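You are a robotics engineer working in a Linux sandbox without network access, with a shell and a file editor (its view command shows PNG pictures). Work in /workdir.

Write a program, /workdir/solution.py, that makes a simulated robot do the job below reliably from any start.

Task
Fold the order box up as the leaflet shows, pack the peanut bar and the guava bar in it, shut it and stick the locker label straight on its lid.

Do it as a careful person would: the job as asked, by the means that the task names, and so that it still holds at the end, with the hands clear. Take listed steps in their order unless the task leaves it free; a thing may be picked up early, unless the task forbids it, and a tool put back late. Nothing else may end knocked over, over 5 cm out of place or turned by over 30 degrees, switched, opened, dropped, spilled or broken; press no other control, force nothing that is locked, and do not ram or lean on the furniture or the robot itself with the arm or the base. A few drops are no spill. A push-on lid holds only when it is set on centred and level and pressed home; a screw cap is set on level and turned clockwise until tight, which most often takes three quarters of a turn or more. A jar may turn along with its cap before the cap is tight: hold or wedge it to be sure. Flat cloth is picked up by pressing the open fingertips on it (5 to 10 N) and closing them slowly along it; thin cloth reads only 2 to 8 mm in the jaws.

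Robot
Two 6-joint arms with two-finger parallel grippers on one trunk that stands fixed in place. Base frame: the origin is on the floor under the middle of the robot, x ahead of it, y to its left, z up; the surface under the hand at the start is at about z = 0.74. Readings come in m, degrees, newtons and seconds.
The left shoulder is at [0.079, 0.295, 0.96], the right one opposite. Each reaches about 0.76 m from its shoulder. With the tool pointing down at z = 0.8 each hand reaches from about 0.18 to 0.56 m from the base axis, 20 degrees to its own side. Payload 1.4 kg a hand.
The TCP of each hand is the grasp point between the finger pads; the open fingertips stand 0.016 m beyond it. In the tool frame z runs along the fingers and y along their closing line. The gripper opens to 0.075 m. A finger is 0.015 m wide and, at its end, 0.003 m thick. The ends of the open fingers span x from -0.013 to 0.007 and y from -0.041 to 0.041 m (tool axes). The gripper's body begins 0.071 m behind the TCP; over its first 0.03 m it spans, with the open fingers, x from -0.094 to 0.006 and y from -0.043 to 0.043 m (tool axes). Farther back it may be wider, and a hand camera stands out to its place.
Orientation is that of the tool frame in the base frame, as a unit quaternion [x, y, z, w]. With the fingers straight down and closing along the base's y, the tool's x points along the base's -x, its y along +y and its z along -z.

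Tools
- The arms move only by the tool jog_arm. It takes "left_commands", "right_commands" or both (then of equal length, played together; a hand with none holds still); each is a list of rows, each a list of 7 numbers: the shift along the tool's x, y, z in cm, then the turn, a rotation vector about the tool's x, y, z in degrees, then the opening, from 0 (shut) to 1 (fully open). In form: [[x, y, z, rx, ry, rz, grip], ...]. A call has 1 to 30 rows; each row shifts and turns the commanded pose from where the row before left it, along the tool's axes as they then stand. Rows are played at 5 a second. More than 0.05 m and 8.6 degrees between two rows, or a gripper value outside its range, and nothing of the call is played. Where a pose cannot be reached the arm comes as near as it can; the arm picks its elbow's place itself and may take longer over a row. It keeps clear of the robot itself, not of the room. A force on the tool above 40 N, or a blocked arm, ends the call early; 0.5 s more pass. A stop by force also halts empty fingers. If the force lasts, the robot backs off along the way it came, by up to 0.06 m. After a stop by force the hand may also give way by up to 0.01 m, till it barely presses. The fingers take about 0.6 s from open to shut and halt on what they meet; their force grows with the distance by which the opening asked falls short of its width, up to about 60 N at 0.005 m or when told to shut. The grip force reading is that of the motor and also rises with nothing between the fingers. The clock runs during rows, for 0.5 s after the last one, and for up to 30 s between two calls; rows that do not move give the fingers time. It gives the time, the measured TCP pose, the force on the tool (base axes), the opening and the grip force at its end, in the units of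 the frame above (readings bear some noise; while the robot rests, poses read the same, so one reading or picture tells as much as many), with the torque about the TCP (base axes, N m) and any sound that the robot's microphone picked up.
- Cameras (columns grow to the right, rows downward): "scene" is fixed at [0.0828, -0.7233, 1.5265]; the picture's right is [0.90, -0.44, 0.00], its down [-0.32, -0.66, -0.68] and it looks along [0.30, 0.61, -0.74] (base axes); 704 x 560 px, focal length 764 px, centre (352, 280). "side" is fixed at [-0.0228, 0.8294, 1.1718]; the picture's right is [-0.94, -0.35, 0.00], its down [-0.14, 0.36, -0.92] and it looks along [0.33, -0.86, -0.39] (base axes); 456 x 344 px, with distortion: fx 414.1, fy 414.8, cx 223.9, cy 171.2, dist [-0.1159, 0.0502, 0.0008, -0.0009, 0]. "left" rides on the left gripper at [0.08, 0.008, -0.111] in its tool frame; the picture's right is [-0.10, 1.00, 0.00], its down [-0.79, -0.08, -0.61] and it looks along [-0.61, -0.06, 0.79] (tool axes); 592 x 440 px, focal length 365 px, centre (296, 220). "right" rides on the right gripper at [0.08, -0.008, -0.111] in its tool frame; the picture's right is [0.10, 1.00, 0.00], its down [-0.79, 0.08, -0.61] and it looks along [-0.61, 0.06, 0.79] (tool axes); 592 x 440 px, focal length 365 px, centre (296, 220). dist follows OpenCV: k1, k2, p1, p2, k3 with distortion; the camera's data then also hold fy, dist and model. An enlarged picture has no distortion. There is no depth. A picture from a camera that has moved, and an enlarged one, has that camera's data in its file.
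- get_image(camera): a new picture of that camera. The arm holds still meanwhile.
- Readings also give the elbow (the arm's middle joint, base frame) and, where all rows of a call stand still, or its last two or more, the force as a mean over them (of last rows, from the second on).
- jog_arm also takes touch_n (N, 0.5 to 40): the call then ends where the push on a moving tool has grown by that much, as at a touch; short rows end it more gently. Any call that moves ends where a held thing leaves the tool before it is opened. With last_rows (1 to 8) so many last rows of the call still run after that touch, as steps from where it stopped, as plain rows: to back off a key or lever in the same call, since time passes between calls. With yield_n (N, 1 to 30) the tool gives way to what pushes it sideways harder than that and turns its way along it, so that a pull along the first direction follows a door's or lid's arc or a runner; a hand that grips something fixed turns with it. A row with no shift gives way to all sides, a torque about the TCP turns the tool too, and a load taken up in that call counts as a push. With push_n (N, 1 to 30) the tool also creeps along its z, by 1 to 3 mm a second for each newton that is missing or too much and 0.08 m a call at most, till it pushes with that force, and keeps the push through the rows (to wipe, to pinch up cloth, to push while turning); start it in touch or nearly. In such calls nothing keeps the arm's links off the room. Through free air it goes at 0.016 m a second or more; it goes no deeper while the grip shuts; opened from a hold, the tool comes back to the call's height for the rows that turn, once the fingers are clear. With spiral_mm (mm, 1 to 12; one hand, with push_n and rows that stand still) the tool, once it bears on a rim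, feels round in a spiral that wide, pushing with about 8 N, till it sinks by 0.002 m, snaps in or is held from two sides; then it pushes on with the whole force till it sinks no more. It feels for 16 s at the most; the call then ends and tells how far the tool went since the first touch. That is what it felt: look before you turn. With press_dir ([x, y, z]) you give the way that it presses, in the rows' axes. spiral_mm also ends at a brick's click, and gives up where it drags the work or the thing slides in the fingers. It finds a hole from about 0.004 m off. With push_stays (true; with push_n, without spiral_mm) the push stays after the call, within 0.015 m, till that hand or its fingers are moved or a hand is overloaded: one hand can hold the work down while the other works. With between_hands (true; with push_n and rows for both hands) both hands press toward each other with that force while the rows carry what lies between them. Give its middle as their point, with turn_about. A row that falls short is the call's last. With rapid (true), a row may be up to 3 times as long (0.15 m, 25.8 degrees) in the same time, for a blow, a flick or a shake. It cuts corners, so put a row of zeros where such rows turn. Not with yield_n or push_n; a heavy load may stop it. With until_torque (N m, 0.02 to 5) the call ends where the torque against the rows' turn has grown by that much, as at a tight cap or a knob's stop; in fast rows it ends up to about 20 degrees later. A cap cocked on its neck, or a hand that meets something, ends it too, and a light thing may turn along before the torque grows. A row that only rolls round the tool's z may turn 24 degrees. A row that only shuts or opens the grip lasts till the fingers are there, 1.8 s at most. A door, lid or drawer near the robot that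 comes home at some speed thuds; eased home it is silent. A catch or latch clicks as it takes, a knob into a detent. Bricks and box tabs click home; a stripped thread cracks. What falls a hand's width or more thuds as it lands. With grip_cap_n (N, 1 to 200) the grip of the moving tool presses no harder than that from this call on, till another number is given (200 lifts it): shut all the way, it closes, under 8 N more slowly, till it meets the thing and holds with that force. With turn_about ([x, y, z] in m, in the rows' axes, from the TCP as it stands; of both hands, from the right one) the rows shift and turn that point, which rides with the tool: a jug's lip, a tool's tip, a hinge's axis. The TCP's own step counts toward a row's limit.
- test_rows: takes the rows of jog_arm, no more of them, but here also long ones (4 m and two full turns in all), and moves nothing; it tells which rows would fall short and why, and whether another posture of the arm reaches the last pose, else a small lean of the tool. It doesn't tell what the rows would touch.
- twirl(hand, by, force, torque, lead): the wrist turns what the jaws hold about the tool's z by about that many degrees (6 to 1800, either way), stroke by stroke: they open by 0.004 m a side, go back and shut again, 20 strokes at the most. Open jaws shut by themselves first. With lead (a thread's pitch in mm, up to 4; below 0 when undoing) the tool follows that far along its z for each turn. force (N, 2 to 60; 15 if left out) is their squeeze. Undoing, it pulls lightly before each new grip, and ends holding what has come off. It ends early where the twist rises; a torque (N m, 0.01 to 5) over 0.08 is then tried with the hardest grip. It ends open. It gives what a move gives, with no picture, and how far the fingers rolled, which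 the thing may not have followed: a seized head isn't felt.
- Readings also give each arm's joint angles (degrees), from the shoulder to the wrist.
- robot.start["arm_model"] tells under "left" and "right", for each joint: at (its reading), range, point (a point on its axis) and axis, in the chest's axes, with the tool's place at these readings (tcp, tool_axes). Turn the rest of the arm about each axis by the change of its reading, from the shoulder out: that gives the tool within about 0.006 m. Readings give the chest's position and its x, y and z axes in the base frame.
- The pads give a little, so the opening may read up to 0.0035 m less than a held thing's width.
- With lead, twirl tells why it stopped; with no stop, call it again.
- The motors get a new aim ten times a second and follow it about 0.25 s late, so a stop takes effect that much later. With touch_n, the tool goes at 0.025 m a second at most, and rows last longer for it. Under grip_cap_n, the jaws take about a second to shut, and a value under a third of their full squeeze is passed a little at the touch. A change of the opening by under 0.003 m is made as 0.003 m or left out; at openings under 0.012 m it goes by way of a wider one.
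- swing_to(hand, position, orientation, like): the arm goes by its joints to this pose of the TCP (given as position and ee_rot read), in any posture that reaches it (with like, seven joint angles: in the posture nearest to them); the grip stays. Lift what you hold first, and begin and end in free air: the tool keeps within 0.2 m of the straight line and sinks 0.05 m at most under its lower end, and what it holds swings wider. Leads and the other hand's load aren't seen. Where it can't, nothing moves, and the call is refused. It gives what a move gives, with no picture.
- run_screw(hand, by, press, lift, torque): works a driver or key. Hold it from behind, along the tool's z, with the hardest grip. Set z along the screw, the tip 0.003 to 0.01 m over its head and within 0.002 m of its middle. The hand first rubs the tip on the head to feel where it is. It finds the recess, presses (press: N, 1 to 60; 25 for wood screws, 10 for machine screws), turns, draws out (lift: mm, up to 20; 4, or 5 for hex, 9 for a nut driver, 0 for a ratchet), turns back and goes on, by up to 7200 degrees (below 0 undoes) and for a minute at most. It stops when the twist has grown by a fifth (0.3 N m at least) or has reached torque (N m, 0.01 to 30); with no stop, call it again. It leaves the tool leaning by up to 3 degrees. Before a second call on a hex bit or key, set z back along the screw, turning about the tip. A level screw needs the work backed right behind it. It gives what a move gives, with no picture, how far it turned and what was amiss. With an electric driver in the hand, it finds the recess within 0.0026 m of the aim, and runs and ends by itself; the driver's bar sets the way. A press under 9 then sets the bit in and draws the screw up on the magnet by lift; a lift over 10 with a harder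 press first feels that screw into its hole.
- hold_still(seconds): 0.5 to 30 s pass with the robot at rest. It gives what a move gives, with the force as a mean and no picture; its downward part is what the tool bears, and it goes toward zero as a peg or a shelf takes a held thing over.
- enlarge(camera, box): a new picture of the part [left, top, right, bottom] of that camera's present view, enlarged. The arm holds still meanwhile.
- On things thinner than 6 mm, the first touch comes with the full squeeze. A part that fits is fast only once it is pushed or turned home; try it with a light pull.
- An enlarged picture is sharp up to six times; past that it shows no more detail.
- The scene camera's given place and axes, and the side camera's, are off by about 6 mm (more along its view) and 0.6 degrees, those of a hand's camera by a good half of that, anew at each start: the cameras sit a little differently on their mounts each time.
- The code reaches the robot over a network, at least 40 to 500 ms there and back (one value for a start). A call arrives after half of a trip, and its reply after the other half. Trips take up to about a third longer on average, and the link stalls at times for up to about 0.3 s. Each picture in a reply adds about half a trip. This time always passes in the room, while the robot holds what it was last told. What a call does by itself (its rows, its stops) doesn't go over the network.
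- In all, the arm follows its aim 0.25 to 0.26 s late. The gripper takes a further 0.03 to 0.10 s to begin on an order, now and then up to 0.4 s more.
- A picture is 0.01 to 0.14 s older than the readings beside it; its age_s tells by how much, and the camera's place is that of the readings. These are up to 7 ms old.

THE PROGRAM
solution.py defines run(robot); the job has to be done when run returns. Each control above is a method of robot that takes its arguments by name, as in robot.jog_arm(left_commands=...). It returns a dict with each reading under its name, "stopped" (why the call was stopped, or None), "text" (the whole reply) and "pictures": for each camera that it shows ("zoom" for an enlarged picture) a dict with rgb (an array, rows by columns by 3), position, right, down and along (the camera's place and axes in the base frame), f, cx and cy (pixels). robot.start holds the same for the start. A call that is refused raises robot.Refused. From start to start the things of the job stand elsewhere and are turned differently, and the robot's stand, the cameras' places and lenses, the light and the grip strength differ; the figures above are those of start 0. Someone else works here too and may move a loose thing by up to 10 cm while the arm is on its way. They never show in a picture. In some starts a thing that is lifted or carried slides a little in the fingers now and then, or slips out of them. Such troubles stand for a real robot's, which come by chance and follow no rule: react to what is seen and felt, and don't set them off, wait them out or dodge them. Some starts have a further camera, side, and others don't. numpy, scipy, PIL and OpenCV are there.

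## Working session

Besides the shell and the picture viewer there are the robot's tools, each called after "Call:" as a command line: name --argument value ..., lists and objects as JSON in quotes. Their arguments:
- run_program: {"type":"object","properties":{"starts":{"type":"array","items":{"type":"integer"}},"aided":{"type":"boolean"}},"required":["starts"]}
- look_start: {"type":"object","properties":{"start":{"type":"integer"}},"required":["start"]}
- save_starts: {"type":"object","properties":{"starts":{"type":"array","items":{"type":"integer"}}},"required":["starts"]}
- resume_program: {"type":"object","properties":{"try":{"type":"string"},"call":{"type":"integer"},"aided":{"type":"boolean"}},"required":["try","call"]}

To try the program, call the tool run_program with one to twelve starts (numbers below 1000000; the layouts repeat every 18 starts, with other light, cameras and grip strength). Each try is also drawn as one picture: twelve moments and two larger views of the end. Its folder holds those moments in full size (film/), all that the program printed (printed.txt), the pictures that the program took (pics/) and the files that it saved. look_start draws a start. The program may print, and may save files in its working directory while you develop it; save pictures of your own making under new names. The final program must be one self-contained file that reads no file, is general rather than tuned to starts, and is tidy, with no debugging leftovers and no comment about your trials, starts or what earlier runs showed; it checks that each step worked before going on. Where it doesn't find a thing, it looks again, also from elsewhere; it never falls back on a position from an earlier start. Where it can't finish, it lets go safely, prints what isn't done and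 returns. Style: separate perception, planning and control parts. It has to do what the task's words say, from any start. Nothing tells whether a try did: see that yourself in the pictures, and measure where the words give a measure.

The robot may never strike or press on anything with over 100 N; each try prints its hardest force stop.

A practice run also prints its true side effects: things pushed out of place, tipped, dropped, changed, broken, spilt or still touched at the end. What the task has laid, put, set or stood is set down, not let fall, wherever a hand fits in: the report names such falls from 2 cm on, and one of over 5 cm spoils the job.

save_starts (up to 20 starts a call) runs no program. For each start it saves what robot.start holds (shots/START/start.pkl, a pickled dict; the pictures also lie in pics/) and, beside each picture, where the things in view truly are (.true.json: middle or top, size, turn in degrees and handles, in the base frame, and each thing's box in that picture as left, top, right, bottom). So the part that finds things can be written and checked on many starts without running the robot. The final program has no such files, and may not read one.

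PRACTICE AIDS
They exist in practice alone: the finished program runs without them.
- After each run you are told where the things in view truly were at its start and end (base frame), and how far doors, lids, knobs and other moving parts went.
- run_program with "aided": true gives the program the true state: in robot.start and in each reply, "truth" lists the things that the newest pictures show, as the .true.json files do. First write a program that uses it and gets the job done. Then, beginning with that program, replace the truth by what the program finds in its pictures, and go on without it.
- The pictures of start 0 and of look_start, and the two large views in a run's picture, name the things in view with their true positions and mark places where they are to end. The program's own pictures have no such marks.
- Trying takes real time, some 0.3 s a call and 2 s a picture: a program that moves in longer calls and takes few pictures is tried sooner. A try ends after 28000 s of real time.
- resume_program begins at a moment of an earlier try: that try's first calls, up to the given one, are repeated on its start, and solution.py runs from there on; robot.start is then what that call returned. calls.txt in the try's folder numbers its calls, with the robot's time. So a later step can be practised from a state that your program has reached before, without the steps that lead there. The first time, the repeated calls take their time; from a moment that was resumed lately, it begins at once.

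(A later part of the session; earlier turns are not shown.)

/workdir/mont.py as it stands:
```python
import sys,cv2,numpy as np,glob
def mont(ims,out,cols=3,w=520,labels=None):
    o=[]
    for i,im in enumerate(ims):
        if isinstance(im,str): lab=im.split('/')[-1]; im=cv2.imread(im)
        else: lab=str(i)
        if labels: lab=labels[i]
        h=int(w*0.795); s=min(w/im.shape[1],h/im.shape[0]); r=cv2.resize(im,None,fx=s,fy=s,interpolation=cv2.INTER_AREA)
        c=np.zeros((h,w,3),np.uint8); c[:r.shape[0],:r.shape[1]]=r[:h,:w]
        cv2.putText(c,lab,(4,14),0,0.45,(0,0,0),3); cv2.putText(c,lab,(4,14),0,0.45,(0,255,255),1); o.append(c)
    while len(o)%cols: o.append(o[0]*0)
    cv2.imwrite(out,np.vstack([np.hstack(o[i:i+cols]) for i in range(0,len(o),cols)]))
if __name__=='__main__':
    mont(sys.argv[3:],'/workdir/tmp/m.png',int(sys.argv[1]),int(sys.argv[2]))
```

```bash
cd /workdir && cat src/f0_hands.py src/f1_moves.py
```

```text
DOWN = np.diag([-1.0, 1.0, -1.0])


def hand(heading, lean=(0.0, 0.0)):
    """A hand's orientation: its body lies toward the heading from its fingers, and its wrist
    leans by so many degrees toward x and y."""
    return rotvec(np.radians([-lean[1], lean[0], 0.0])) @ rot(Z, heading) @ DOWN


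def leans(*sizes, count=8):
    return [size * np.array([cos(a), sin(a)]) for size in sizes for a in np.arange(count if size else 1) * 360 / count]


def standing(R, point, opening=0.0):
    """The tip pose above a point at which the lowest corner of the fingers is at its height."""
    return pose(R, point + Z * (max(-0.006 * R[2, 0], 0.006 * R[2, 0]) + (opening / 2 + 0.003) * abs(R[2, 1])))


class Hands:
    """Planned moves of the two hands."""

    HOLD_FORCE = 20.0

    def __init__(self, body, world):
        self.body, self.world, self.arms = body, world, body.arms
        self.planner = Planner(world, body.arms)
        self.holding = None
        self.gripping = None

    def travel(self, side, goal, opening=None, load=None):
        arm = self.arms[side]
        opening = arm.aimed_opening if opening is None else opening
        joints, _ = self.planner.way(side, goal, max(opening, arm.opening), load)
        tips = arm.chain.forward(joints)
        progress = np.r_[0, np.cumsum([max(d / 0.03, a / 6.5) for d, a in map(gap, tips[:-1], tips[1:])])]
        count = int(progress[-1]) + 2
        marks = np.r_[np.arange(1, count - 1), count - 1.3, count - 1] / (count - 1) * progress[-1]
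        joints = np.array([np.interp(marks, progress, column) for column in joints.T]).T
        openings = np.interp(marks, [0, progress[-1] * 0.8 + 1e-9], [arm.aimed_opening, opening])
        arm.trim = np.zeros(6)
        self.body.follow(**{side: [Step(tip, o, pace=0.04) for tip, o in zip(arm.chain.forward(joints), openings)]})

    def park(self, side):
        goal = pose(hand(0), (0.30, SIGN[side] * 0.38, 0.93))
        if gap(self.arms[side].aim, goal)[0] > 0.01:
            self.travel(side, goal)

    def holds(self, spots):
        """Ways to press the box down at any of the spots (box frame, mm). A spot that also has a
        direction is pressed with open fingers that stand apart that way."""
        box, options = self.world.box, []
        for spot in spots:
            point = apply(box, np.array(spot[:3]) * MM)
            if len(spot) == 3:
                opening, hands = 0.0, [hand(*way) for way in product(range(-150, 180, 30), leans(0, 20, 35))]
            else:
                opening, hands = 0.06, [box[:3, :3] @ rot(Z, spot[3] + turn) @ hand(0, (lean, 0))
                                        for turn, lean in product((90, -90), range(-40, 41, 10))]
            for R in hands:
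                tip = standing(R, point, opening)
                steps = [Step(shifted(tip, 0.04 * Z), opening), Step(shifted(tip, 0.004 * Z), opening),
                         Step(tip, opening, pace=0.003), Step(tip, opening, -self.HOLD_FORCE * Z)]
                options += [Move(side, steps, 1.3 * (1 - R[2, 2] ** 2), spot) for side in SIDES]
        if self.holding and self.holding.note in spots:
            options.append(replace(self.holding, cost=-0.3))
        return options

    def make_room(self, move):
        """Parks the other arm if the move would come near it."""
        arm, other = self.arms[move.side], self.arms[OTHER[move.side]]
        q = arm.chain.inverse(np.array([step.tip for step in move.steps]))
        q = np.vstack([np.linspace(arm.true_joints, q[0], 5)[1:], q])
        if ball_gaps(arm_balls(arm.chain, q, np.full(len(q), WIDEST)),
                     arm_balls(other.chain, other.true_joints, other.opening)).min() < 0.06:
            self.park(other.side)

    def take_hold(self, hold):
        if self.holding and self.holding.side == hold.side and self.holding.steps is hold.steps:
            return
        self.let_go()
        if not self.gripping:
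            self.make_room(hold)
        self.travel(hold.side, hold.steps[0].tip, hold.steps[0].opening)
        self.body.follow(**{hold.side: hold.steps[1:]})
        self.holding = hold

    def let_go(self):
        if self.holding:
            hold, self.holding = self.holding, None
            self.body.follow(**{hold.side: [hold.steps[-2], hold.steps[0]]})

    def prepare(self, moves, touched, spots):
        """Chooses among the moves, holds the box down for it and brings its hand to its start."""
        move, hold = self.planner.best_with_hold(moves, touched, self.holds(spots))
        self.take_hold(hold)
        self.travel(move.side, move.steps[0].tip, move.steps[0].opening)
        return move

    def lead(self, side, steps):
        first = 0
        for last, step in enumerate(steps):
            if step.exact or step.dwell or last == len(steps) - 1:
                self.body.follow(**{side: steps[first:last + 1]}, **self._bracing(side, steps[first:last + 1]))
                first = last + 1
            if step.exact:
                self.body.settle(side)
            if step.dwell:
                self.body.call("hold_still", seconds=step.dwell)

    def _bracing(self, side, steps):
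        """Steps for the holding hand, which takes up a part of the other's sideways push."""
        if not self.holding or self.holding.side == side:
            return {}
        held = self.holding.steps[-1]
        pushes = [step.push * [0.5, 0.5, 0] for step in steps]
        return {OTHER[side]: [replace(held, push=held.push - p / max(1, np.linalg.norm(p) / 6)) for p in pushes]}

    def perform(self, move):
        self.lead(move.side, move.steps[1:])
class Hinge:
    """A crease as it stands in the room. Angle 0 is in line with the parent panel."""

    def __init__(self, world, name, **moved):
        panel = PANELS[name]
        frame = world.frames(**moved).get(panel.parent, world.box)
        self.name, self.pivot = name, apply(frame, panel.pivot)
        self.axis, self.outward, self.up = (frame[:3, :3] @ d for d in (panel.axis, panel.outward, Z))
        self.moment = world.crease_strength * np.ptp(panel.outline @ panel.axis)

    def ray(self, angle):
        return cos(angle) * self.outward + sin(angle) * self.up

    def point(self, along, radius, angle, above=0.0):
        return self.pivot + (along * self.axis + radius * self.ray(angle) + above * self.ray(angle + 90)) * MM

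    def resistance(self, angle, radius):
        """The force with which the crease is bent on, at this angle and radius."""
        return self.moment / (radius * MM) * self.ray(angle + 90)

    def state(self, angle):
        """The creases with this one at the angle; under a tipped bottom the back wall stays flat."""
        return {self.name: angle, **({"back": angle} if self.name == "bottom" else {})}


def astride(hinge, angle, flip, slant=0.0):
    """A hand that points down a panel at this angle with a finger on either face, leaning by
    the slant along the crease. Flip tells which finger is on the upper face."""
    y, z = flip * hinge.ray(angle + 90), -cos(slant) * hinge.ray(angle) - sin(slant) * hinge.axis
    return np.column_stack([np.cross(y, z), y, z])


def drawn_back(tip, by):
    return tip @ pose(p=(0.0, 0.0, -by))


@dataclass
class OuterFinger:
    """An open hand over a panel's free edge that works it with the pad of its outer finger.
    The tilt is the hand's lean away from the crease; lengths are in mm."""
    hinge: Hinge
    width: float
    along: float
    flip: int
    slant: float = 0.0

    def step(self, point, tilt, opening, **more):
        R = astride(self.hinge, 90 - tilt, self.flip, self.slant)
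        return Step(shifted(standing(R, point), self.flip * R[:, 1] * opening * MM / 2), opening * MM, **more)

    def bite(self, angle, press=7.0):
        """The fingertip comes down beside the flat panel, bears against its cut edge and
        carries that up until the crease has given; it then lets the panel down again."""
        hinge = self.hinge

        def at(beyond, lifted=0.0, above=-2.0, **more):
            return self.step(hinge.point(self.along, self.width + beyond, lifted, above), 7, 55, **more)

        def carrying(lifted, effort, force=press):
            push = effort * hinge.resistance(lifted, self.width) - force * hinge.ray(lifted)
            return at(-1, lifted, push=push, angles=hinge.state(lifted), pace=0.007)

        return [at(8, above=30), at(8, above=8, exact=True), at(7, push=-2.5 * Z, pace=0.003),
                at(0, push=-1.5 * Z - 9 * hinge.outward), at(-1, push=-1.5 * Z - 9 * hinge.outward),
                at(-1, push=-1.5 * Z - press * hinge.outward),
                *(carrying(a, min(1.2, a / 12)) for a in span(3, angle, 11)),
                carrying(angle / 2, 0.3, press / 2), carrying(angle / 3, 0, 0), at(10, angle / 3)]

    def under(self, angle, tilt, overlap, opening, effort=1.0, press=0.0, clear=0.0, **more):
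        """The finger behind the panel at this angle, reaching past its edge by the overlap."""
        hinge, radius = self.hinge, self.width
        if angle < 90 - tilt:
            point = hinge.point(self.along, radius, angle, -1.5) - overlap * MM * hinge.ray(90 - tilt)
        else:
            radius -= overlap
            point = hinge.point(self.along, radius, angle, -1.5)
        push = effort * hinge.resistance(angle, radius) - press * hinge.ray(angle)
        return self.step(point + clear * MM * hinge.outward, tilt, opening, push=push, angles=hinge.state(angle), **more)


def carried(world, name, grip, states, pace=0.008):
    """The steps of a hand that pinches a panel while the creases go through these states."""
    held = inv(world.frames(**grip.angles)[name]) @ grip.tip
    return [Step(world.frames(**state)[name] @ held, 0.0, angles=state, pace=pace) for state in states]


def first_folds(world):
    """Ways to break both wall creases while the back wall is held down: the bottom is tipped up
    by the front wall's edge, then the front wall is pinched and bent as the bottom goes down."""
    hinge, moves = Hinge(world, "bottom"), []
    for side, along, flip in product(SIDES, (-70, -50, -30, 30, 50, 70), (1, -1)):
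        finger = OuterFinger(hinge, 171.8, along, flip)
        steps = finger.bite(34)
        steps += [finger.under(7, 10, 18, 55, 0, clear=10), finger.under(7, 10, 18, 55, 0, 3),
                  finger.under(20, 14, 18, 55, 0.5, 3), finger.under(35, 22, 20, 50, 1, 2),
                  finger.under(55, 35, 26, 30), finger.under(55, 35, 26, 3), finger.under(55, 35, 26, 0)]
        states = [{"bottom": tipped, "back": tipped, "front": bent}
                  for tipped, bent in ((55, 0), (68, 0), (55, 15), (35, 45), (15, 75), (15, 85), (25, 65), (35, 50))]
        folds = carried(world, "front", steps[-2], states)
        folds[1].dwell = folds[5].dwell = 5.0
        steps += folds
        moves.append(Move(side, steps, 0.0, (along, flip)))
    return moves


def finger_hull(opening=0.0):
    """Points along the edges of the two fingers, from the tip pose."""
    depth = np.arange(0, 66, 4.0)
    thick = np.interp(depth, [0, 25, 65], [3, 7, 24]) + opening / MM / 2
    return MM * np.vstack([np.column_stack([x + 0 * depth, s * thick, -depth])
                           for x in (6, -6 - 0.73 * depth) for s in (1, -1)])


FINGER_END = finger_hull()[finger_hull()[:, 2] == 0]


def against(frame, name, tip, away, face=-1):
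    """The tip pose, backed away just so far that shut fingers stay off the panel's lower (-1) or
    upper face; and the point of the blank at which they then touch it."""
    corners = cv2.convexHull(PANELS[name].outline[:, :2].astype(np.float32))[:, 0]
    edges = np.roll(corners, -1, axis=0) - corners
    inward = np.column_stack([-edges[:, 1], edges[:, 0]])
    shifts = np.outer(np.arange(0, 0.05, 0.001), away)
    hull = apply(inv(frame) @ tip, finger_hull()) + (shifts @ frame[:3, :3])[:, None]
    covered = (hull[..., :2] @ inward.T >= (corners * inward).sum(axis=1)).all(axis=-1)
    sunk = np.where(covered, CARD / 2 - face * hull[..., 2], -1.0)
    free = np.argmin(np.r_[sunk.max(axis=1)[:-1] > 0, False])
    last = max(free - 1, 0)
    return shifted(tip, shifts[free]), hull[last, sunk[last] > sunk[last].max() - 0.002].mean(axis=0)


def pushing(world, hinge, R, along, radius, angle, effort=1.0, clear=0.0, face=-1, **more):
    """The step at which shut fingers bear on a panel at this angle, at about this radius."""
    away = face * hinge.ray(max(angle, 90) + 90)
    tip = standing(R, hinge.point(along, radius * min(1.0, 0.3 + angle / 100), angle))
    tip = against(world.frames(**hinge.state(angle))[hinge.name], hinge.name, tip, away, face)[0]
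    return Step(shifted(tip, clear * MM * away), 0.0, -face * effort * hinge.resistance(angle, radius), hinge.state(angle), **more)


SETTING = 9.0  # seconds in which a crease that is held bent loses what it will of its spring
KEPT = 0.6  # the share of its angle that it keeps after that


def span(start, end, stride):
    return np.linspace(start, end, int(abs(end - start) / stride) + 2)


def there_and_back(start, goal, stride=20):
    """The angles through which a crease is bent and let back, and the share of its strength with which it resists."""
    out, home = span(start, goal, stride), span(goal, max(start, KEPT * goal - 8), 1.5 * stride)[1:]
    efforts = np.r_[np.minimum(1, (out - start) / max(12, 0.6 * start)), (home - home[-1]) / (goal - home[-1]) * 0.7]
    return list(zip(np.r_[out, home], efforts, np.r_[out == goal, 0 * home] * SETTING))


def front_wall_folds(world, goal):
    hinge, moves, course = Hinge(world, "front"), [], there_and_back(world.angles["front"], goal)
    for heading, lean, along in product(range(-180, 180, 30), product((-12, -25), (-25, 0, 25)), (-40, 40)):
        R = world.box[:3, :3] @ hand(heading, lean)
        first, last = (pushing(world, hinge, R, along, 45, course[i][0], 0, 12) for i in (0, -1))
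        steps = [Step(shifted(first.tip, 0.045 * Z)), first]
        steps += [pushing(world, hinge, R, along, 45, angle, effort, dwell=dwell) for angle, effort, dwell in course]
        steps += [last, replace(last, tip=shifted(last.tip, 0.04 * Z))]
        moves += [Move(side, steps, 0.0, (heading, lean, along)) for side in SIDES]
    return moves


def back_wall_folds(world, goal):
    """Ways to swing the back wall over by the lid, which is still stiff on it: shut fingers come
    from the side and get behind the tuck flap."""
    hinge, moves, course = Hinge(world, "back"), [], there_and_back(world.angles["back"], goal)
    states = [{"back": angle, "lid": world.angles["lid"] + 7 * effort} for angle, effort, _ in course]
    frames = [world.frames(**state)["tuck"] for state in states]
    for side, heading, ahead in product(SIDES, range(-150, 180, 30), (0, 15, 30)):
        steps, cost = [], 0.0
        for (angle, effort, dwell), state, frame in zip(course, states, frames):
            lean = (-ahead * (1 - angle / 180), SIGN[side] * np.interp(angle, [30, 90, 140], [60, 50, 40]))
            tip = pose(world.box[:3, :3] @ hand(heading, lean), apply(frame, [0.245, SIGN[side] * 0.042, 0]))
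            steps.append(Step(against(frame, "tuck", tip, -frame[:3, 2])[0], 0.0, effort * hinge.resistance(angle, 188),
                              state, 0.015, dwell=dwell))
            cost = max(cost, (gap(tip, steps[-1].tip)[0] / 0.03) ** 2)
        first, last = (shifted(steps[i].tip, -0.015 * frames[i][:3, 2]) for i in (0, -1))
        aside = 0.055 * SIGN[side] * world.box[:3, 1]
        steps = ([Step(shifted(first, aside + 0.02 * Z)), Step(shifted(first, 0.8 * aside)), Step(first)] + steps
                 + [Step(tip, angles=states[-1], pace=0.015) for tip in (last, shifted(last, aside))])
        moves.append(Move(side, steps, cost, (heading, ahead)))
    return moves


# The left hand's heading and lean as it sweeps an ear from 0 to 150 degrees, clear of lid and wing
EAR_SWEEPS = {"front": [(60, -12, 0), (45, -18, 0), (30, -20, 8), (15, -20, 16), (15, -20, 24), (15, -14, 24), (15, -12, 24)],
              "back": [(0, -18, 48), (0, -26, 45), (0, -35, 35), (0, -35, 32), (-10, -32, 30), (-25, -32, 16), (-35, -32, 12)]}


def ear_folds(world, name, goal):
    """Ways to sweep an ear round its upright crease with shut fingers; at the back they pass under the wing."""
    side, wall, _ = name.split()
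    rear, mirror = (1.0 if wall == "back" else -1.0), SIGN[side]
    course, moves = there_and_back(world.angles[name], goal, 22), []
    states = [{name: angle, wall: np.interp(angle, [0, 25, 90, 150], [world.angles[wall], 85, 82, 68])} for angle, _, _ in course]
    frames = [world.frames(**state)[name] for state in states]
    for turn, upright in product((0, -15, 15), (0, 8)):
        steps = []
        for (angle, effort, dwell), state, frame in zip(course, states, frames):
            heading, ahead, out = (np.interp(angle, np.linspace(0, 150, 7), column) for column in zip(*EAR_SWEEPS[wall]))
            R = world.box[:3, :3] @ hand(mirror * (heading + turn), (ahead + upright, mirror * out))
            point = apply(frame, [rear * 0.066, mirror * 0.09, 0]) + 0.038 * unit(mirror * frame[:3, 1] * [1, 1, 0])
            point[2] = world.table + 0.012
            tip = against(frame, name, standing(R, point), -unit(frame[:3, 2] * [1, 1, 0]))[0]
            steps.append(Step(tip, 0.0, 1.3 * effort * frame[:3, 2], state, dwell=dwell))
        first, last = (shifted(steps[i].tip, -0.012 * frames[i][:3, 2] * [1, 1, 0]) for i in (0, -1))
        clear = 0.035 * (Z + mirror * world.box[:3, 1])
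        steps = [Step(shifted(first, clear)), Step(first, exact=True)] + steps
        steps += [Step(tip, angles=steps[-1].angles) for tip in (last, shifted(last, clear))]
        moves.append(Move(side, steps, abs(turn) / 30 + upright / 16, (turn, upright)))
    return moves


def side_lifts(world, side):
    hinge = Hinge(world, side + " outer")
    moves = []
    for flip, slant in product((1, -1), (-15, 0, 15)):
        finger = OuterFinger(hinge, 121.8, 0.0, flip, slant)
        steps = finger.bite(11, 5.0)
        steps += [finger.step(hinge.point(0, 121.8 + beyond, 0, above), 25, 55, push=push, pace=0.004)
                  for beyond, above, push in ((10, 6, 0 * Z), (8, -2, -2 * Z), (-10, -2, -Z - 5 * hinge.outward), (-14, 5, -1 * hinge.outward))]
        steps += [finger.under(a, 30, 22, 55, e) for a, e in ((25, 1), (45, 1), (65, 1), (45, 0.5), (25, 0))]
        steps += [finger.under(25, 30, 22, 55, 0, clear=30)]
        moves.append(Move(side, steps + [replace(steps[-1], tip=shifted(steps[-1].tip, 0.03 * Z))], (slant / 10) ** 2, (flip, slant)))
    return moves


def side_rolls(world, side):
    """Ways to stand an outer wall up with shut fingers and to roll its inner wall over with one of
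    them, while the other comes down behind the outer wall; at last they pinch the two together."""
    outer, top, inner = (side + part for part in (" outer", " top", " inner"))
    hinge, moves = Hinge(world, outer), []
    for flip, ahead, along in product((1, -1), (0, 12, 24), (-10, 0)):
        def facing(tilt):
            return astride(hinge, 90 - tilt, flip, -SIGN[side] * ahead)

        def rising(angle, clear=0.0):
            away = -hinge.ray(angle + 90)
            tip = pose(facing(np.interp(angle, [15, 90], [45, 20])), hinge.point(SIGN[side] * along, 104, angle))
            tip = against(world.frames(**{outer: angle})[inner], inner, tip, unit(away + hinge.outward))[0]
            return Step(shifted(tip, clear * hinge.outward), 0.0, hinge.resistance(angle, 110) * (not clear), {outer: angle}, 0.012)

        def rolling(over, down, radius, backing, inward=0.0, **more):
            state = {outer: 90.0, top: over, inner: down}
            frame, R = world.frames(**state)[inner], facing(np.interp(over + down, [0, 100, 160], [20, 18, 0]))
            pad = apply(frame, [along * MM, SIGN[side] * (158.1 + radius) * MM, -CARD / 2])
            pad = pad + 0.003 * max(cos(over + down), 0) * hinge.outward
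            opening = max(0.0, backing * MM - (pad - hinge.pivot) @ hinge.outward) / abs(R[:, 1] @ hinge.outward)
            push = hinge.moment / (radius * MM) * frame[:3, 2]
            if inward:
                push = push * Z - inward * hinge.outward
            return Step(shifted(standing(R, pad), -flip * R[:, 1] * opening / 2), opening, push, state, 0.005, **more)

        def closing(height, opening, press):
            point = hinge.point(SIGN[side] * along, 2 - opening / 2, 0, height)
            return Step(standing(facing(0), point), opening * MM, -press * Z - 1.5 * hinge.outward,
                        {outer: 90.0, top: 90.0, inner: 100.0 - opening}, 0.005)

        start = max(world.angles[outer], 14)
        first = rising(start, 0.025)
        steps = [Step(shifted(first.tip, 0.03 * Z)), first] + [rising(angle) for angle in span(start, 92, 20)]
        steps += [rolling(20, 10, 36, -10), rolling(50, 10, 30, 10), rolling(85, 15, 26, 20), rolling(90, 30, 25, 2, 3, dwell=8.0)]
        steps += [closing(25, 38, 4), closing(1.5, 38, 4), closing(1.5, 28, 1), closing(1.5, 18, 0), closing(3, 10, 0)]
        pinch = replace(steps[-1], opening=0.0, dwell=1.0)
        steps += [pinch, replace(steps[-1], opening=0.035), Step(shifted(pinch.tip, 0.06 * Z), 0.035)]
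        moves.append(Move(side, steps, (ahead / 40) ** 2, (flip, ahead, along)))
    return moves


def wall_hold(world, side):
    """Holds the box by a side wall, or by the ends of both its ears: the fingers pinch them and slide
    down to the bottom, which also draws the front and back walls upright."""
    R = world.box[:3, :3] @ hand(0, (-26, 0))

    def at(height, opening, press=0.0, **more):
        return Step(standing(R, apply(world.box, np.array([4, SIGN[side] * 89.5, height]) * MM)), opening * MM, -press * Z, **more)

    return Move(side, [at(78, 30), at(20, 30, exact=True), at(20, 0), at(12, 0, 5, pace=0.002), at(1.5, 0, 8, pace=0.002), at(1.5, 0, 18)])


def top_press(world, side):
    R = world.box[:3, :3] @ hand(-90 * SIGN[side], (-10, 0))
    tip = standing(R, apply(world.box, [-0.012, SIGN[side] * 0.087, 0.0596]))
    above = Step(shifted(tip, 0.025 * Z))
    return Move(side, [above, Step(shifted(tip, 0.006 * Z), exact=True), Step(tip, pace=0.003), Step(tip, 0.0, -16 * Z, dwell=1.0), Step(tip), above])


def slides(world, course, spots):
    """Ways to push the box along the table through these poses, with open fingers pressed on it."""
    moves, press = [], 6.0
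    for side, spot, heading, lean in product(SIDES, spots, range(-150, 180, 30), (-30, -15, 0, 15, 30)):
        held = standing(rot(Z, heading) @ hand(0, (lean, 0)), np.array([*spot, 1.5]) * MM, 0.07)
        tips = [box @ held for box in [world.box] + course]
        drags = [0.35 * press * unit(b[:3, 3] - a[:3, 3]) for a, b in zip(tips, tips[1:])]
        steps = [Step(shifted(tips[0], 0.04 * Z), 0.07), Step(shifted(tips[0], 0.004 * Z), 0.07), Step(tips[0], 0.07, -press * Z, pace=0.003)]
        steps += [Step(tip, 0.07, drag - press * Z) for tip, drag in zip(tips[1:], drags)]
        steps += [Step(tips[-1], 0.07, -press * Z), Step(tips[-1], 0.07), Step(shifted(tips[-1], 0.04 * Z), 0.07)]
        moves.append(Move(side, steps, (lean / 30) ** 2, (spot, heading, lean)))
    return moves
```

```bash
cd /workdir && cat exp/dev1.py exp/flatfit.py; for f in e21 e26 e27 e29; do echo "## $f"; cat exp/$f.py; done; cat build.sh lib.py
```

```text
import pickle, time, os, re, sys, traceback
from scipy.optimize import least_squares
np.set_printoptions(precision=4,suppress=True,linewidth=200)
DRY=False
TN={'front':'front wall','back':'back wall','lid':'lid','tuck':'tuck flap'}
for _k in SIDES: TN.update({_k+' front ear':_k+' front ear',_k+' back ear':_k+' back ear',_k+' wing':_k+' lid wing',_k+' outer':_k+' outer wall',_k+' top':_k+' wall top',_k+' inner':_k+' inner wall'})
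def project(p,P):
    d=(np.asarray(P)-p['position']); z=d@p['along']
    return np.stack([p['cx']+p['f']*(d@p['right'])/z,p['cy']+p['f']*(d@p['down'])/z],-1)
def fingertips(rgb):
    g=cv2.GaussianBlur(rgb[...,0].astype(np.float32),(0,0),.6); up=4
    G=cv2.resize(g,None,fx=up,fy=up,interpolation=cv2.INTER_LINEAR)
    lo=cv2.erode(G,np.ones((21,21))); hi=cv2.dilate(G,np.ones((21,21)))
    m=np.where(hi-lo>40,G<(lo+hi)/2,G<100).astype(np.uint8); m[:int(130*up)]=0; m[260*up:]=0
    cs=sorted(cv2.findContours(m,cv2.RETR_EXTERNAL,cv2.CHAIN_APPROX_NONE)[0],key=cv2.contourArea)[-2:]; o=[]
    for c in cs:
        c=(c[:,0]+.5)/up-.5; y=c[:,1].min(); o.append([c[c[:,1]<y+1.5,0].mean(),y])
    return np.array(sorted(o))
class DevBody(Body):
    n=0; fresh=0
    def __init__(s,robot):
        super().__init__(robot); s.truth={}; s.note(robot.start); s.log=[]; s.res=[]; s.fixed={k:p for k,p in robot.start['pictures'].items() if k not in SIDES}
    def note(s,r):
        for t in r.get('truth') or []: s.truth[t['name']]=dict(t,n=s.n)
        s.t=r.get('t',getattr(s,'t',0))
    def call(s,name,**kw):
        s.n+=1
        if DRY:
            for a in s.arms.values(): a.q=a.aimed_q.copy(); a.opening=a.aimed_opening
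            return dict(stopped=None,text='',pictures={'x':s.fixed['scene']})
        r=super().call(name,**kw); s.note(r)
        if name not in('get_image','enlarge'): s.fresh=s.n
        if name=='jog_arm':
            for k,a in s.arms.items():
                if k+'_commands' in kw and not a.push.any(): s.res.append((s.n,k,a.aimed_q.copy(),a.q.copy(),a.slip.copy(),a.built.inverse(a.command),sys._getframe(3).f_code.co_name))
        if 'left_position' in r:
            for l in r['text'].split('\n'):
                if not l.startswith(('t:','left_','right_','chest','left joints','right joints','stops so')): print('  >>',s.n,l)
        return r
    def pic(s,cam,box=None,tag=''):
        r=s.call('get_image',camera=cam) if box is None else s.call('enlarge',camera=cam,box=[int(b) for b in box])
        p=dict(next(iter(r['pictures'].values()))); p.update(cam=cam,n=s.n,tag=tag,truth=dict(s.truth),arms={k:dict(q=a.q.copy(),slip=a.slip.copy(),tip=a.tip,opening=a.opening) for k,a in s.arms.items()})
        s.log.append(p); return p
class P(pickle.Pickler):
    def persistent_id(s,o):
        if isinstance(o,type) and globals().get(o.__name__) is o and o.__module__==Body.__module__: return o.__name__
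        if o is ROBOT: return 'ROBOT'
class U(pickle.Unpickler):
    def persistent_load(s,i): return globals()[i]
class Dev:
    def __init__(s,robot):
        s.body=DevBody(robot); s.world=World(); s.hands=Hands(s.body,s.world); s.arms=s.body.arms
        s.wb={k:white(p['rgb']) for k,p in robot.start['pictures'].items()}; s.sync()
    def zoom(s,P=(0,0,.03),cam='scene',r=.16,tag=''):
        P=apply(s.world.box,P)+r*np.array([[1,0,0],[-1,0,0],[0,1,0],[0,-1,0],[0,0,1],[0,0,-.3]]); p=s.body.fixed[cam]; uv=project(p,P); h,w=p['rgb'].shape[:2]
        return s.body.pic(cam,[max(0,uv[:,0].min()),max(0,uv[:,1].min()),min(w,uv[:,0].max()),min(h,uv[:,1].max())],tag)
    def truebox(s):
        T=s.body.truth; b=T['order box']; a=b['yaw']+90; c=np.array(b['centre']); A=[];Bq=[]; s.tip=np.degrees(np.arcsin(np.clip((c[2]-.7415)/.0565,0,1))) if b['tilt']>6 and not getattr(s,'flat',0) else 0.; f=lambda u:.0565+(u-.0565)*cos(s.tip)
        if s.world.box is not None:
            a0=np.degrees(np.arctan2(s.world.box[1,0],s.world.box[0,0])); a=a0+wrap(a-a0,180)
        for n,p in (('left outer wall',(0,.0932)),('right outer wall',(0,-.0932)),('front wall',(-.0565,0)),('back wall',(.0565,0))):
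            t=T.get('order box '+n)
            if t and t['n']>=s.body.fresh: A.append(p); Bq.append(t['pivot'][:2])
        A=np.array(A+[(0,0.)]);A[:,0]=f(A[:,0]);Bq=np.array(Bq+[c[:2]])
        if len(A)>3:
            a0,b0=A-A.mean(0),Bq-Bq.mean(0); a2=np.degrees(np.arctan2((a0[:,0]*b0[:,1]-a0[:,1]*b0[:,0]).sum(),(a0*b0).sum())); a+=np.clip(wrap(a2-a),-.5,.5)
        R=rot(Z,a); return pose(R,[*(Bq-A@R[:2,:2].T).mean(0),.7415])
    def sync(s):
        w=s.world; T=s.body.truth
        if DRY: return
        w.box=s.truebox()
        for e,g in (('front',-1),('back',1)):
            for k in SIDES:
                t=T.get(f'order box {k} {e} ear'); o=T.get(f'order box {e} wall')
                if t and o and t['n']>o['n'] and not s.tip and abs(t['axis'][2])>.1:
                    a=np.array(t['axis'])*np.sign(t['axis'][2]); o.update(n=t['n'],now=np.degrees(np.arctan2(a[2],g*a@w.box[:3,0])),pivot=apply(w.box,[g*.0565,0,0]))
        w.angles['bottom']=s.tip; w.angles.update({k:T['order box '+v]['now'] for k,v in TN.items() if 'order box '+v in T})
        for n in ('peanut bar','guava bar'):
            if n in T: w.things[n]=Block(pose(rot(Z,T[n]['yaw']),T[n]['centre']),np.array(T[n]['size'])/2,.012,2)
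        if 'locker label' in T and 'feeder' not in w.things:
            t=T['locker label']; L=pose(rot(Z,t['yaw']),t['centre']); w.things['feeder']=Block(L@pose(p=(0,.048,-.0375)),np.array([.06,.072,.0375]))
    def stale(s,names): return [n for n in names if n in TN and s.body.truth.get('order box '+TN[n],{'n':-1})['n']<s.body.fresh]
    def look(s,*names):
        for i in range(4):
            s.sync(); st=s.stale(names)
            if DRY or not st and s.body.truth['order box']['n']>=s.body.fresh: break
            c=apply(inv(s.world.box)@s.world.frames()[st[0]],PANELS[st[0]].outline.mean(0)) if st else (0,0,0)
            s.zoom(c,cam='scene' if i<2 or 'side' not in s.body.fixed else 'side',r=(.05,.09)[i%2])
        s.sync()
    def show(s,tag='',*sides):
        s.sync(); T=s.body.truth; b=T['order box']; ab=lambda k:''.join(w[0] for w in k.split()) if ' ' in k else k; B=s.world.box
        t=f"{s.body.n} {s.body.t:.0f}s {tag} box {B[0,3]*1e3:.0f},{B[1,3]*1e3:.0f},{np.degrees(np.arctan2(B[1,0],B[0,0])):.1f}{' TILT%d'%b['tilt'] if b['tilt'] else ''} "+' '.join(f"{ab(k)}={v:.0f}"+('?' if s.stale([k]) else '') for k,v in s.world.angles.items() if abs(v)>=1 and not(s.world.is_fast(k) and abs(v-90)<3 and getattr(s,'quiet',0)))
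        for k in sides:
            a=s.arms[k]; r=lambda v:','.join(f'{x:.0f}' for x in v); t+=f" | {k[0]} {r(apply(inv(B),a.tip[:3,3])*1e3)} e{r((a.tip[:3,3]-a.aim[:3,3])*1e3)} w{np.round(a.exerted(),1)}"+(f" o{a.opening*1e3:.1f}" if a.opening>.0005 else '')
        print(re.sub(r'\s+',' ',t))
    def do(s,moves,touched,spots,tag='',each=(),watch=(),pics=()):
        t0=time.process_time()
        try: m=s.hands.prepare(moves,touched,spots)
        except Failure: why(moves); raise
        h=s.hands.holding
        print(f'# {tag} {m.side} {m.note} cost {m.cost:.2f} | hold {h.note} {np.round(-h.steps[0].tip[:2,2],2)} | cpu {time.process_time()-t0:.1f}'.replace('array','').replace('np.float64',''))
        s.steps(m,tag,each,watch,pics); return m
    def go(s,m,tag='',each=(),watch=(),pics=(),touched=None):
        if isinstance(m,list): m=s.hands.planner.best(m,watch if touched is None else touched)
        explain(s,m,watch if touched is None else touched); s.hands.travel(m.side,m.steps[0].tip,m.steps[0].opening); s.steps(m,tag,each,watch,pics); return m
    def steps(s,m,tag='',each=(),watch=(),pics=()):
        if each: s.look(*watch)
        cuts=list(range(1,len(m.steps))) if each is True else sorted({c%len(m.steps) for c in each}|{len(m.steps)-1}); i=1
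        for c in cuts:
            s.hands.lead(m.side,m.steps[i:c+1]); i=c+1
            if c in pics or c-len(m.steps) in pics:
                for cam in getattr(s,'cams',['scene']): s.handpic(cam,f'{tag}{c}') if cam in SIDES else s.zoom(cam=cam,tag=f'{tag}{c}')
            if c==cuts[-1]: s.look(*watch)
            if DRY: s.world.angles.update(m.steps[c].angles); continue
            s.show(f' {tag}{c}',m.side)
    def handpic(s,k,tag='',over=True):
        if DRY: return
        p=s.body.pic(k,tag=tag); s.sync(); a=s.arms[k]; p['C']=a.tip@a.model.mount; p['box']=s.world.box; p['angles']=dict(s.world.angles); p['raw']=p['rgb']
        if over: p['rgb']=draw(p,p['C'],s.world.frames())[...,::-1]
    def need(s,name,lo,hi=200):
        if not DRY and not lo<=s.world.angles[name]<=hi: raise Failure(f'{name} at {s.world.angles[name]}')
    def checkpoint(s,name):
        if DRY: return
        log,s.body.log=s.body.log,[]; P(open(f'ck_{name}.pkl','wb')).dump(s); s.body.log=log; print('CHECKPOINT',name,os.path.basename(os.getcwd()),s.body.n)
    def calibrate(s):
        B=s.world.box; obs=[]; H=s.hands; PV=pose(p=[0,0,.13])
        for k in SIDES: H.park(k)
        for k in SIDES:
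            g=SIGN[k]
            for hd,ln,h in [(-20,(10,5),.17),(-90,(0,0),.08),(-90,(-20,25),.04),(-50,(20,0),.03),(0,(-25,0),.05),(10,(0,35),.04),(60,(15,20),.08),(80,(-10,10),.03)]:
                ms=[]
                for du,dv,dh in product((0,.03,.06),(.0,.04,.08,.12,.16),(0,-10,-25)):
                    R=hand(g*(hd+dh*np.sign(hd)),(ln[0],g*ln[1])); ms.append(Move(k,[Step(pose(R,apply(B,[du,g*dv,h])),.075)],abs(dv-.12)*5+du*3+abs(dh)/30))
                try: m=H.planner.best(ms,())
                except Failure: continue
                H.travel(k,m.steps[0].tip,.075); p=s.body.pic(k); f=flatfit(p,B,s.wb[k])
                if f['inl']>50 and np.median(abs(f['r']))<.3: obs.append((k,p,inv(B)@f['C']@PV,np.linalg.cholesky(np.linalg.inv(f['cov']+np.diag([.0004**2]*3+[.0015**2]*3))).T))
            H.park(k)
        tips={k:fingertips(np.median([o[1]['rgb'] for o in obs if o[0]==k],0)) for k in SIDES}
        def res(x):
            o=[]
            for i,k in enumerate(SIDES):
                m=s.arms[k].model; m.adopt(x[30*i:30*i+30]); O=[q for q in obs if q[0]==k]; p=O[0][1]; q,sl=(np.array([y[1]['arms'][k][n] for y in O]) for n in('q','slip'))
                D=np.array([inv(B@y[2]) for y in O])@m.chain.forward(q+m.error(q,sl))@m.mount@PV
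                o+=[((m.values-m.USUAL)/m.SPREAD).ravel(),(proj(m.mount,p,np.array([[.0068,-.0388,-.0025],[.0068,.0388,-.0025]]))-tips[k]).ravel()/.5,np.einsum('nij,nj->ni',[y[3] for y in O],np.c_[D[:,:3,3],log_rot(D[:,:3,:3])]).ravel()]
            return np.concatenate(o)
        r=least_squares(res,np.tile(ArmModel.USUAL.ravel(),2),max_nfev=5); res(r.x)
        print('cal',len(obs),np.round(r.x[18:23],1),np.round(r.x[48:53],1),'rms %.2f'%r.fun.std())
        for a in s.arms.values(): a.aim=a.tip; a.aimed_q=a.q.copy()
def restore(run,name): return U(open(f'/workdir/runs/{run}/ck_{name}.pkl','rb')).load()
def run(robot):
    global ROBOT,D; ROBOT=robot; D=None
    try: main(robot)
    except Exception as e: print('EXC',repr(e),[(f.name,f.lineno) for f in traceback.extract_tb(e.__traceback__)][1:])
    if D and not DRY: pickle.dump(dict(log=D.body.log,res=D.body.res,models={k:dict(values=a.model.values,given_mount=a.model.given_mount) for k,a in D.arms.items()}),open('log.pkl','wb')); print('\n'*2500)
def why(moves,n=3):
    o=[]
    for m in moves:
        ch=D.arms[m.side].chain; q=ch.inverse(np.array([s.tip for s in m.steps])); j=joint_margin(q); sh=np.nan_to_num(SHELF.gaps(arm_balls(ch,q,np.array([s.opening for s in m.steps]))).min(1),nan=1)
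        o.append((min(j.min(),sh.min()*1e3-8),m.side,m.note,'step',int(j.argmin()),np.round(q[j.argmin()]),'shelf',int(sh.argmin()),int(sh.min()*1e3)))
    for e in sorted(o,key=lambda e:-e[0])[:n]: print('  why %.0f'%e[0],*e[1:])
def explain(d,m,touched=()):
    P=d.hands.planner; ch=d.arms[m.side].chain; q=ch.inverse(np.array([s.tip for s in m.steps])); o={}
    for i,s in enumerate(m.steps):
        g,b=P.gaps(arm_balls(ch,q[i],s.opening),s.angles,touched)
        for n in g:
            if g[n]<b[n].berth: o[n]=min(o.get(n,(99,0)),(int(g[n]*1e3),i))
    a=d.arms[OTHER[m.side]]; g=ball_gaps(arm_balls(ch,q,np.array([s.opening for s in m.steps])),arm_balls(a.chain,a.true_joints,a.opening))
    if g.min()<.035: o['ARM']=(int(g.min()*1e3),int(g.argmin()))
    g=P.own_room(m.side,q,np.array([s.opening for s in m.steps]),np.array([s.push for s in m.steps]))
    if g.min()<.02: o['OWN']=(int(g.min()*1e3),int(g.argmin()))
    print(m.side,str(m.note).replace('np.float64',''),'%.2f'%m.cost,o,'margin %.0f'%joint_margin(P.as_read(m.side,q)).min())
def campose(p): 
    M=np.array([p['right'],p['down'],p['along']]).T; U,_,V=np.linalg.svd(M); return pose(U@V,p['position'])
def white(rgb):
    im=cv2.resize(rgb,None,fx=.25,fy=.25,interpolation=cv2.INTER_AREA).reshape(-1,3).astype(float)+1
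    w=np.log(im[:,0]/im[:,2]); h=np.log(im[:,0]/im[:,1])
    ok=(im[:,1]>130)&(im.max(1)<250)&(w<0.3)&(w>-0.2)
    return np.median(w[ok]),np.median(h[ok])
def feats(rgb,wb):
    f=np.log(cv2.GaussianBlur(rgb.astype(np.float32),(0,0),0.7)+4)
    return np.dstack([f[...,1],f[...,0]-f[...,2]-wb[0],f[...,0]-f[...,1]-wb[1]]).astype(np.float32)
def proj(C,p,P):
    d=apply(inv(C),P); z=np.maximum(d[...,2],1e-3); return np.stack([p['cx']+p['f']*d[...,0]/z,p['cy']+p['f']*d[...,1]/z],-1)
EP=np.vstack([q.edge_points for q in PANELS.values()]); EN=np.vstack([q.edge_normals for q in PANELS.values()])
def dpose(x): return pose(rotvec(x[3:6]),x[:3])
def flatfit(p,B,wb,C=None,ranges=(60,45,30,20,12,8,5,3,3),prior=(0.01,0.07),piv=0.13):
    F=feats(p['rgb'],wb); H,W=F.shape[:2]
    C0=campose(p); C=C0.copy() if C is None else C
    P=apply(B,EP+[0,0,CARD/2]); N=EN@B[:3,:3].T; Pb=apply(B,EP-[0,0,CARD/2])
    PV=pose(p=[0,0,piv]); D=inv(PV)@inv(C0)@C@PV; x=np.r_[D[:3,3],log_rot(D[:3,:3])]
    mk=lambda x:C0@PV@dpose(x)@inv(PV)
    for rg in ranges:
        C=mk(x); uv=proj(C,p,P); t=proj(C,p,P+np.cross(Z,N)*1e-4)-uv; t/=np.linalg.norm(t,axis=1,keepdims=True)+1e-12
        n=np.c_[t[:,1],-t[:,0]]; n*=np.sign(((proj(C,p,P+N*1e-4)-uv)*n).sum(1))[:,None]
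        strip=np.maximum(((proj(C,p,Pb)-uv)*n).sum(1),0)
        s=np.arange(-rg-6,rg+18.01,0.5); g=(uv[:,None]+n[:,None]*s[None,:,None]).astype(np.float32)
        S=cv2.remap(F,g[...,0],g[...,1],cv2.INTER_LINEAR,borderMode=cv2.BORDER_CONSTANT,borderValue=(0,-1,0))
        L=S[...,0]; card=(abs(S[...,1]-.4)<.15)&(abs(S[...,2]-.15)<.1)&(L>3.8); tab=(abs(S[...,1])<.2)&(L>4.5)
        i=np.arange(12,12+4*rg+1); o=np.minimum(i[None]+6+np.round(2*strip).astype(int)[:,None],len(s)-1)
        ok=card[:,i-6]&card[:,i-10]&np.take_along_axis(tab,o,1)
        E=np.exp(L); gr=(E[:,i+1]-E[:,i-1])/E[:,i-6]
        sg=np.where(strip>0.01,-1,1)[:,None]; sc=gr*sg*ok
        if rg>5: sc=np.maximum(sc,(S[:,i-2,1]-S[:,i+2,1])*ok)
        j=(sc*(1-0.5*abs(s[i])/rg)).argmax(1); a=np.arange(len(j)); good=(sc[a,j]>0.04)&(j>0)&(j<len(i)-1)
        if rg<=5: good&=(strip<=0.01)|(strip>2)
        jj=np.clip(j,1,len(i)-2); y0,y1,y2=[(gr*sg)[a,jj+k] for k in (-1,0,1)]
        off=s[i][j]+0.5*np.clip(0.5*(y0-y2)/np.minimum(y0-2*y1+y2,-1e-6),-1,1)*(rg<=5)
        tgt=uv+n*off[:,None]
        Pg,ng,tg=P[good],n[good],tgt[good]
        res=lambda x:((proj(mk(x),p,Pg)-tg)*ng).sum(1)
        for it in range(4):
            r=res(x); J=np.array([(res(x+e*1e-6)-r)/1e-6 for e in np.eye(6)]).T
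            sig=max(0.5,rg/6); w=1/(1+(r/sig)**2)/sig**2/10
            Pr=np.diag([1/prior[0]**2]*3+[1/prior[1]**2]*3); A=J.T@(J*w[:,None])
            x=x-np.linalg.solve(A+Pr,J.T@(w*r)+Pr@x)
    r=res(x); C=mk(x)
    return dict(C=C,x=x,r=r,good=good,P=Pg,n=ng,t=tg,cov=np.linalg.inv(A+Pr),strip=strip[good],inl=(abs(r)<1).sum(),vis=((uv>0)&(uv<[W,H])).all(1).sum())
def draw(p,C,frames,col=(0,255,0),im=None,s=1):
    if im is None: im=cv2.resize(np.ascontiguousarray(p['rgb'][...,::-1]),None,fx=s,fy=s)
    for n,q in PANELS.items():
        for loop in [q.outline]+q.holes:
            P=apply(frames[n],loop)
            if apply(inv(C),P)[:,2].min()<0.01: continue
            cv2.polylines(im,[np.round(((proj(C,p,P)+.5)*s-.5)*8).astype(np.int32)],True,col,1,cv2.LINE_AA,3)
    return im
## e21
def main(robot):
    global D
    d=D=restore('048_start4','S1'); w=d.world; H=d.hands; k=H.gripping='left'
    held=inv(w.frames()['front'])@d.arms[k].tip
    w.box=pose(p=(.35,.035,.7415))
    st=[Step(w.frames(bottom=b,front=f)['front']@held) for b,f in ((15,50),(0,62))]
    H.lead(k,st); d.flat=1; d.look('front','back'); d.show('placed',k); w.angles['bottom']=0
    spots=[(10,v,1.5,0) for v in (-190,190)]; F=['front','left front ear','right front ear']; sp2=[(25,v,1.5,90) for v in (-100,-50,50,100)]
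    mv,hold=H.planner.best_with_hold([replace(x,steps=[Step(st[-1].tip,.04)]+x.steps) for x in front_wall_folds(w,142) if x.side==k],F,H.holds(sp2)); H.take_hold(hold)
    H.lead(k,[replace(st[-1],opening=.04),Step(drawn_back(st[-1].tip,.045),.04)]); H.gripping=None; d.look('front','back')
    d.do(front_wall_folds(w,142),F,sp2,'S3',each=(-6,),watch=['front','back']); d.checkpoint('S3')
    d.do(back_wall_folds(w,141),['tuck'],spots,'S2',each=(-5,),watch=['back','lid']); d.need('back',70)
    d.checkpoint('S2')
    for k in SIDES:
        for e in ('front','back'):
            n=f'{k} {e} ear'; d.do(ear_folds(w,n,150),[n],spots+[(0,v,1.5,90) for v in (-100,100)],n,each=(3,5,9),watch=[n,e]); d.need(n,70)
    d.checkpoint('ears')
    d.do(front_wall_folds(w,96),F,spots,'F',watch=F); d.do(back_wall_folds(w,90),['tuck'],spots,'B',watch=['back','lid']); d.checkpoint('re')
    k='left'; W=[k+' outer',k+' top',k+' inner']
    d.do(side_lifts(w,k),W,[(-10,-30,1.5,0),(-10,-50,1.5,0),(-10,-30,1.5,90)],'lift',watch=W); d.need(W[0],8); d.checkpoint('lift')
## e26
def main(robot):
    global D
    d=D=restore('056_start4','lift'); w=d.world; H=d.hands
    k='right'; E=['right back ear','right front ear']
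    H.let_go(); d.look(*E)
    R=w.box[:3,:3]@hand(0,(-26,0))
    at=lambda z,o,**kw:Step(standing(R,apply(w.box,[.004,-.0895,z*MM])),o*MM,**kw)
    m=Move(k,[at(75,30),at(20,30,exact=True),at(20,8),at(20,0),at(12,0,push=-5*Z,pace=.002),at(1.5,0,push=-8*Z,pace=.002),at(1.5,0,push=-18*Z,angles=dict(front=90,back=90))])
    explain(d,m,E); H.travel(k,m.steps[0].tip,.03); H.lead(k,m.steps[1:3]); d.look(*E); d.show('at',k); d.zoom((0,-.09,.03),r=.08,tag='a')
    d.body.call('jog_arm',right_commands=[[0,0,0,0,0,0,0]]*5,grip_cap_n=5); d.arms[k].aimed_opening=0.
    d.steps(replace(m,steps=m.steps[2:]),'hold',True,E); d.zoom((0,-.09,.03),r=.08,tag='b'); H.holding=m; d.checkpoint('hold')
## e27
def main(robot):
    global D
    d=D=restore('060_start4','hold'); w=d.world; H=d.hands
    k='left'; W=[k+' outer',k+' top',k+' inner']; T=W+[k+' front ear',k+' back ear']
    m=H.planner.best(side_rolls(w,k),T); explain(d,m,T); H.travel(k,m.steps[0].tip,0.)
    m.steps=m.steps[:-3]; s=m.steps[-1];  r=lambda:print('   ',[w.angles[n] for n in W])
    d.steps(m,'roll',(10,12,13,14),T)
    d.checkpoint('rolled')
    d.body.squeeze(k,8); d.look(*W); d.show('pinch',k); r()
    H.lead(k,[Step(s.tip,0.,-8*Z,dwell=1.)]); d.look(*W); d.show(f'press',k); r()
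    H.lead(k,[Step(s.tip,.016)]); d.look(*W); d.show(f'open',k); r()
    H.lead(k,[Step(s.tip,.035),Step(shifted(s.tip,.06*Z),.035)]); d.look(*W); d.show(f'up',k); r(); d.checkpoint('up')
## e29
def main(robot):
    global D
    d=D=restore('067_start4','left'); w=d.world; H=d.hands; d.quiet=1; S=lambda k:[k+' '+x for x in ('outer','top','inner','front ear','back ear')]
    k='right'; T=S(k); W=T[:3]; sp=[(-10,88,59.6)]
    d.do(side_lifts(w,k),W,sp,'lift',watch=W); d.need(W[0],8)
    m=d.do([replace(m,steps=m.steps[:-4]) for m in side_rolls(w,k)],T,sp,'roll',(),W); d.last=m.steps[-1]; d.checkpoint('near')
    s=d.last; out=SIGN[k]*w.box[:3,1]
    H.lead(k,[replace(s,tip=shifted(s.tip,.009*Z))]); d.look(*W); d.show('up',k)
    d.body.squeeze(k,6); d.look(*W); d.show('pinch',k)
    H.lead(k,[Step(shifted(s.tip,.009*Z+.004*out),0.,-5*Z),Step(shifted(s.tip,.004*out),0.,-12*Z,pace=.002)]); d.look(*W); d.show('slide',k)
    H.lead(k,[Step(shifted(s.tip,.004*out),0.),Step(shifted(s.tip,.004*out),.035),Step(shifted(s.tip,.004*out+.07*Z),.035)]); d.look(*W); d.show('off',k); d.need(W[2],85)
    H.let_go(); H.park('left')
    d.go(top_press(w,k),'top',(),T)
    for k in SIDES: H.park(k)
    d.look('front','back','lid','tuck','left wing','right wing'); d.show('end'); d.zoom(P=(0,0,.08),tag='end',r=.2); d.checkpoint('tray')
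#!/bin/bash
# usage: build.sh file1 file2 ...  -> solution.py
cd /workdir; for f in "$@"; do cat $f; echo; echo; done > solution.py; python3 -m py_compile solution.py
import sys; sys.path.insert(0,'/workdir')
for f in open('/workdir/bx.sh').read().split('build.sh')[1].split()[:-1]: exec(compile(open('/workdir/'+f).read(),f,'exec'))
from mont import mont
from plot import plot,grid
ROBOT=None
```

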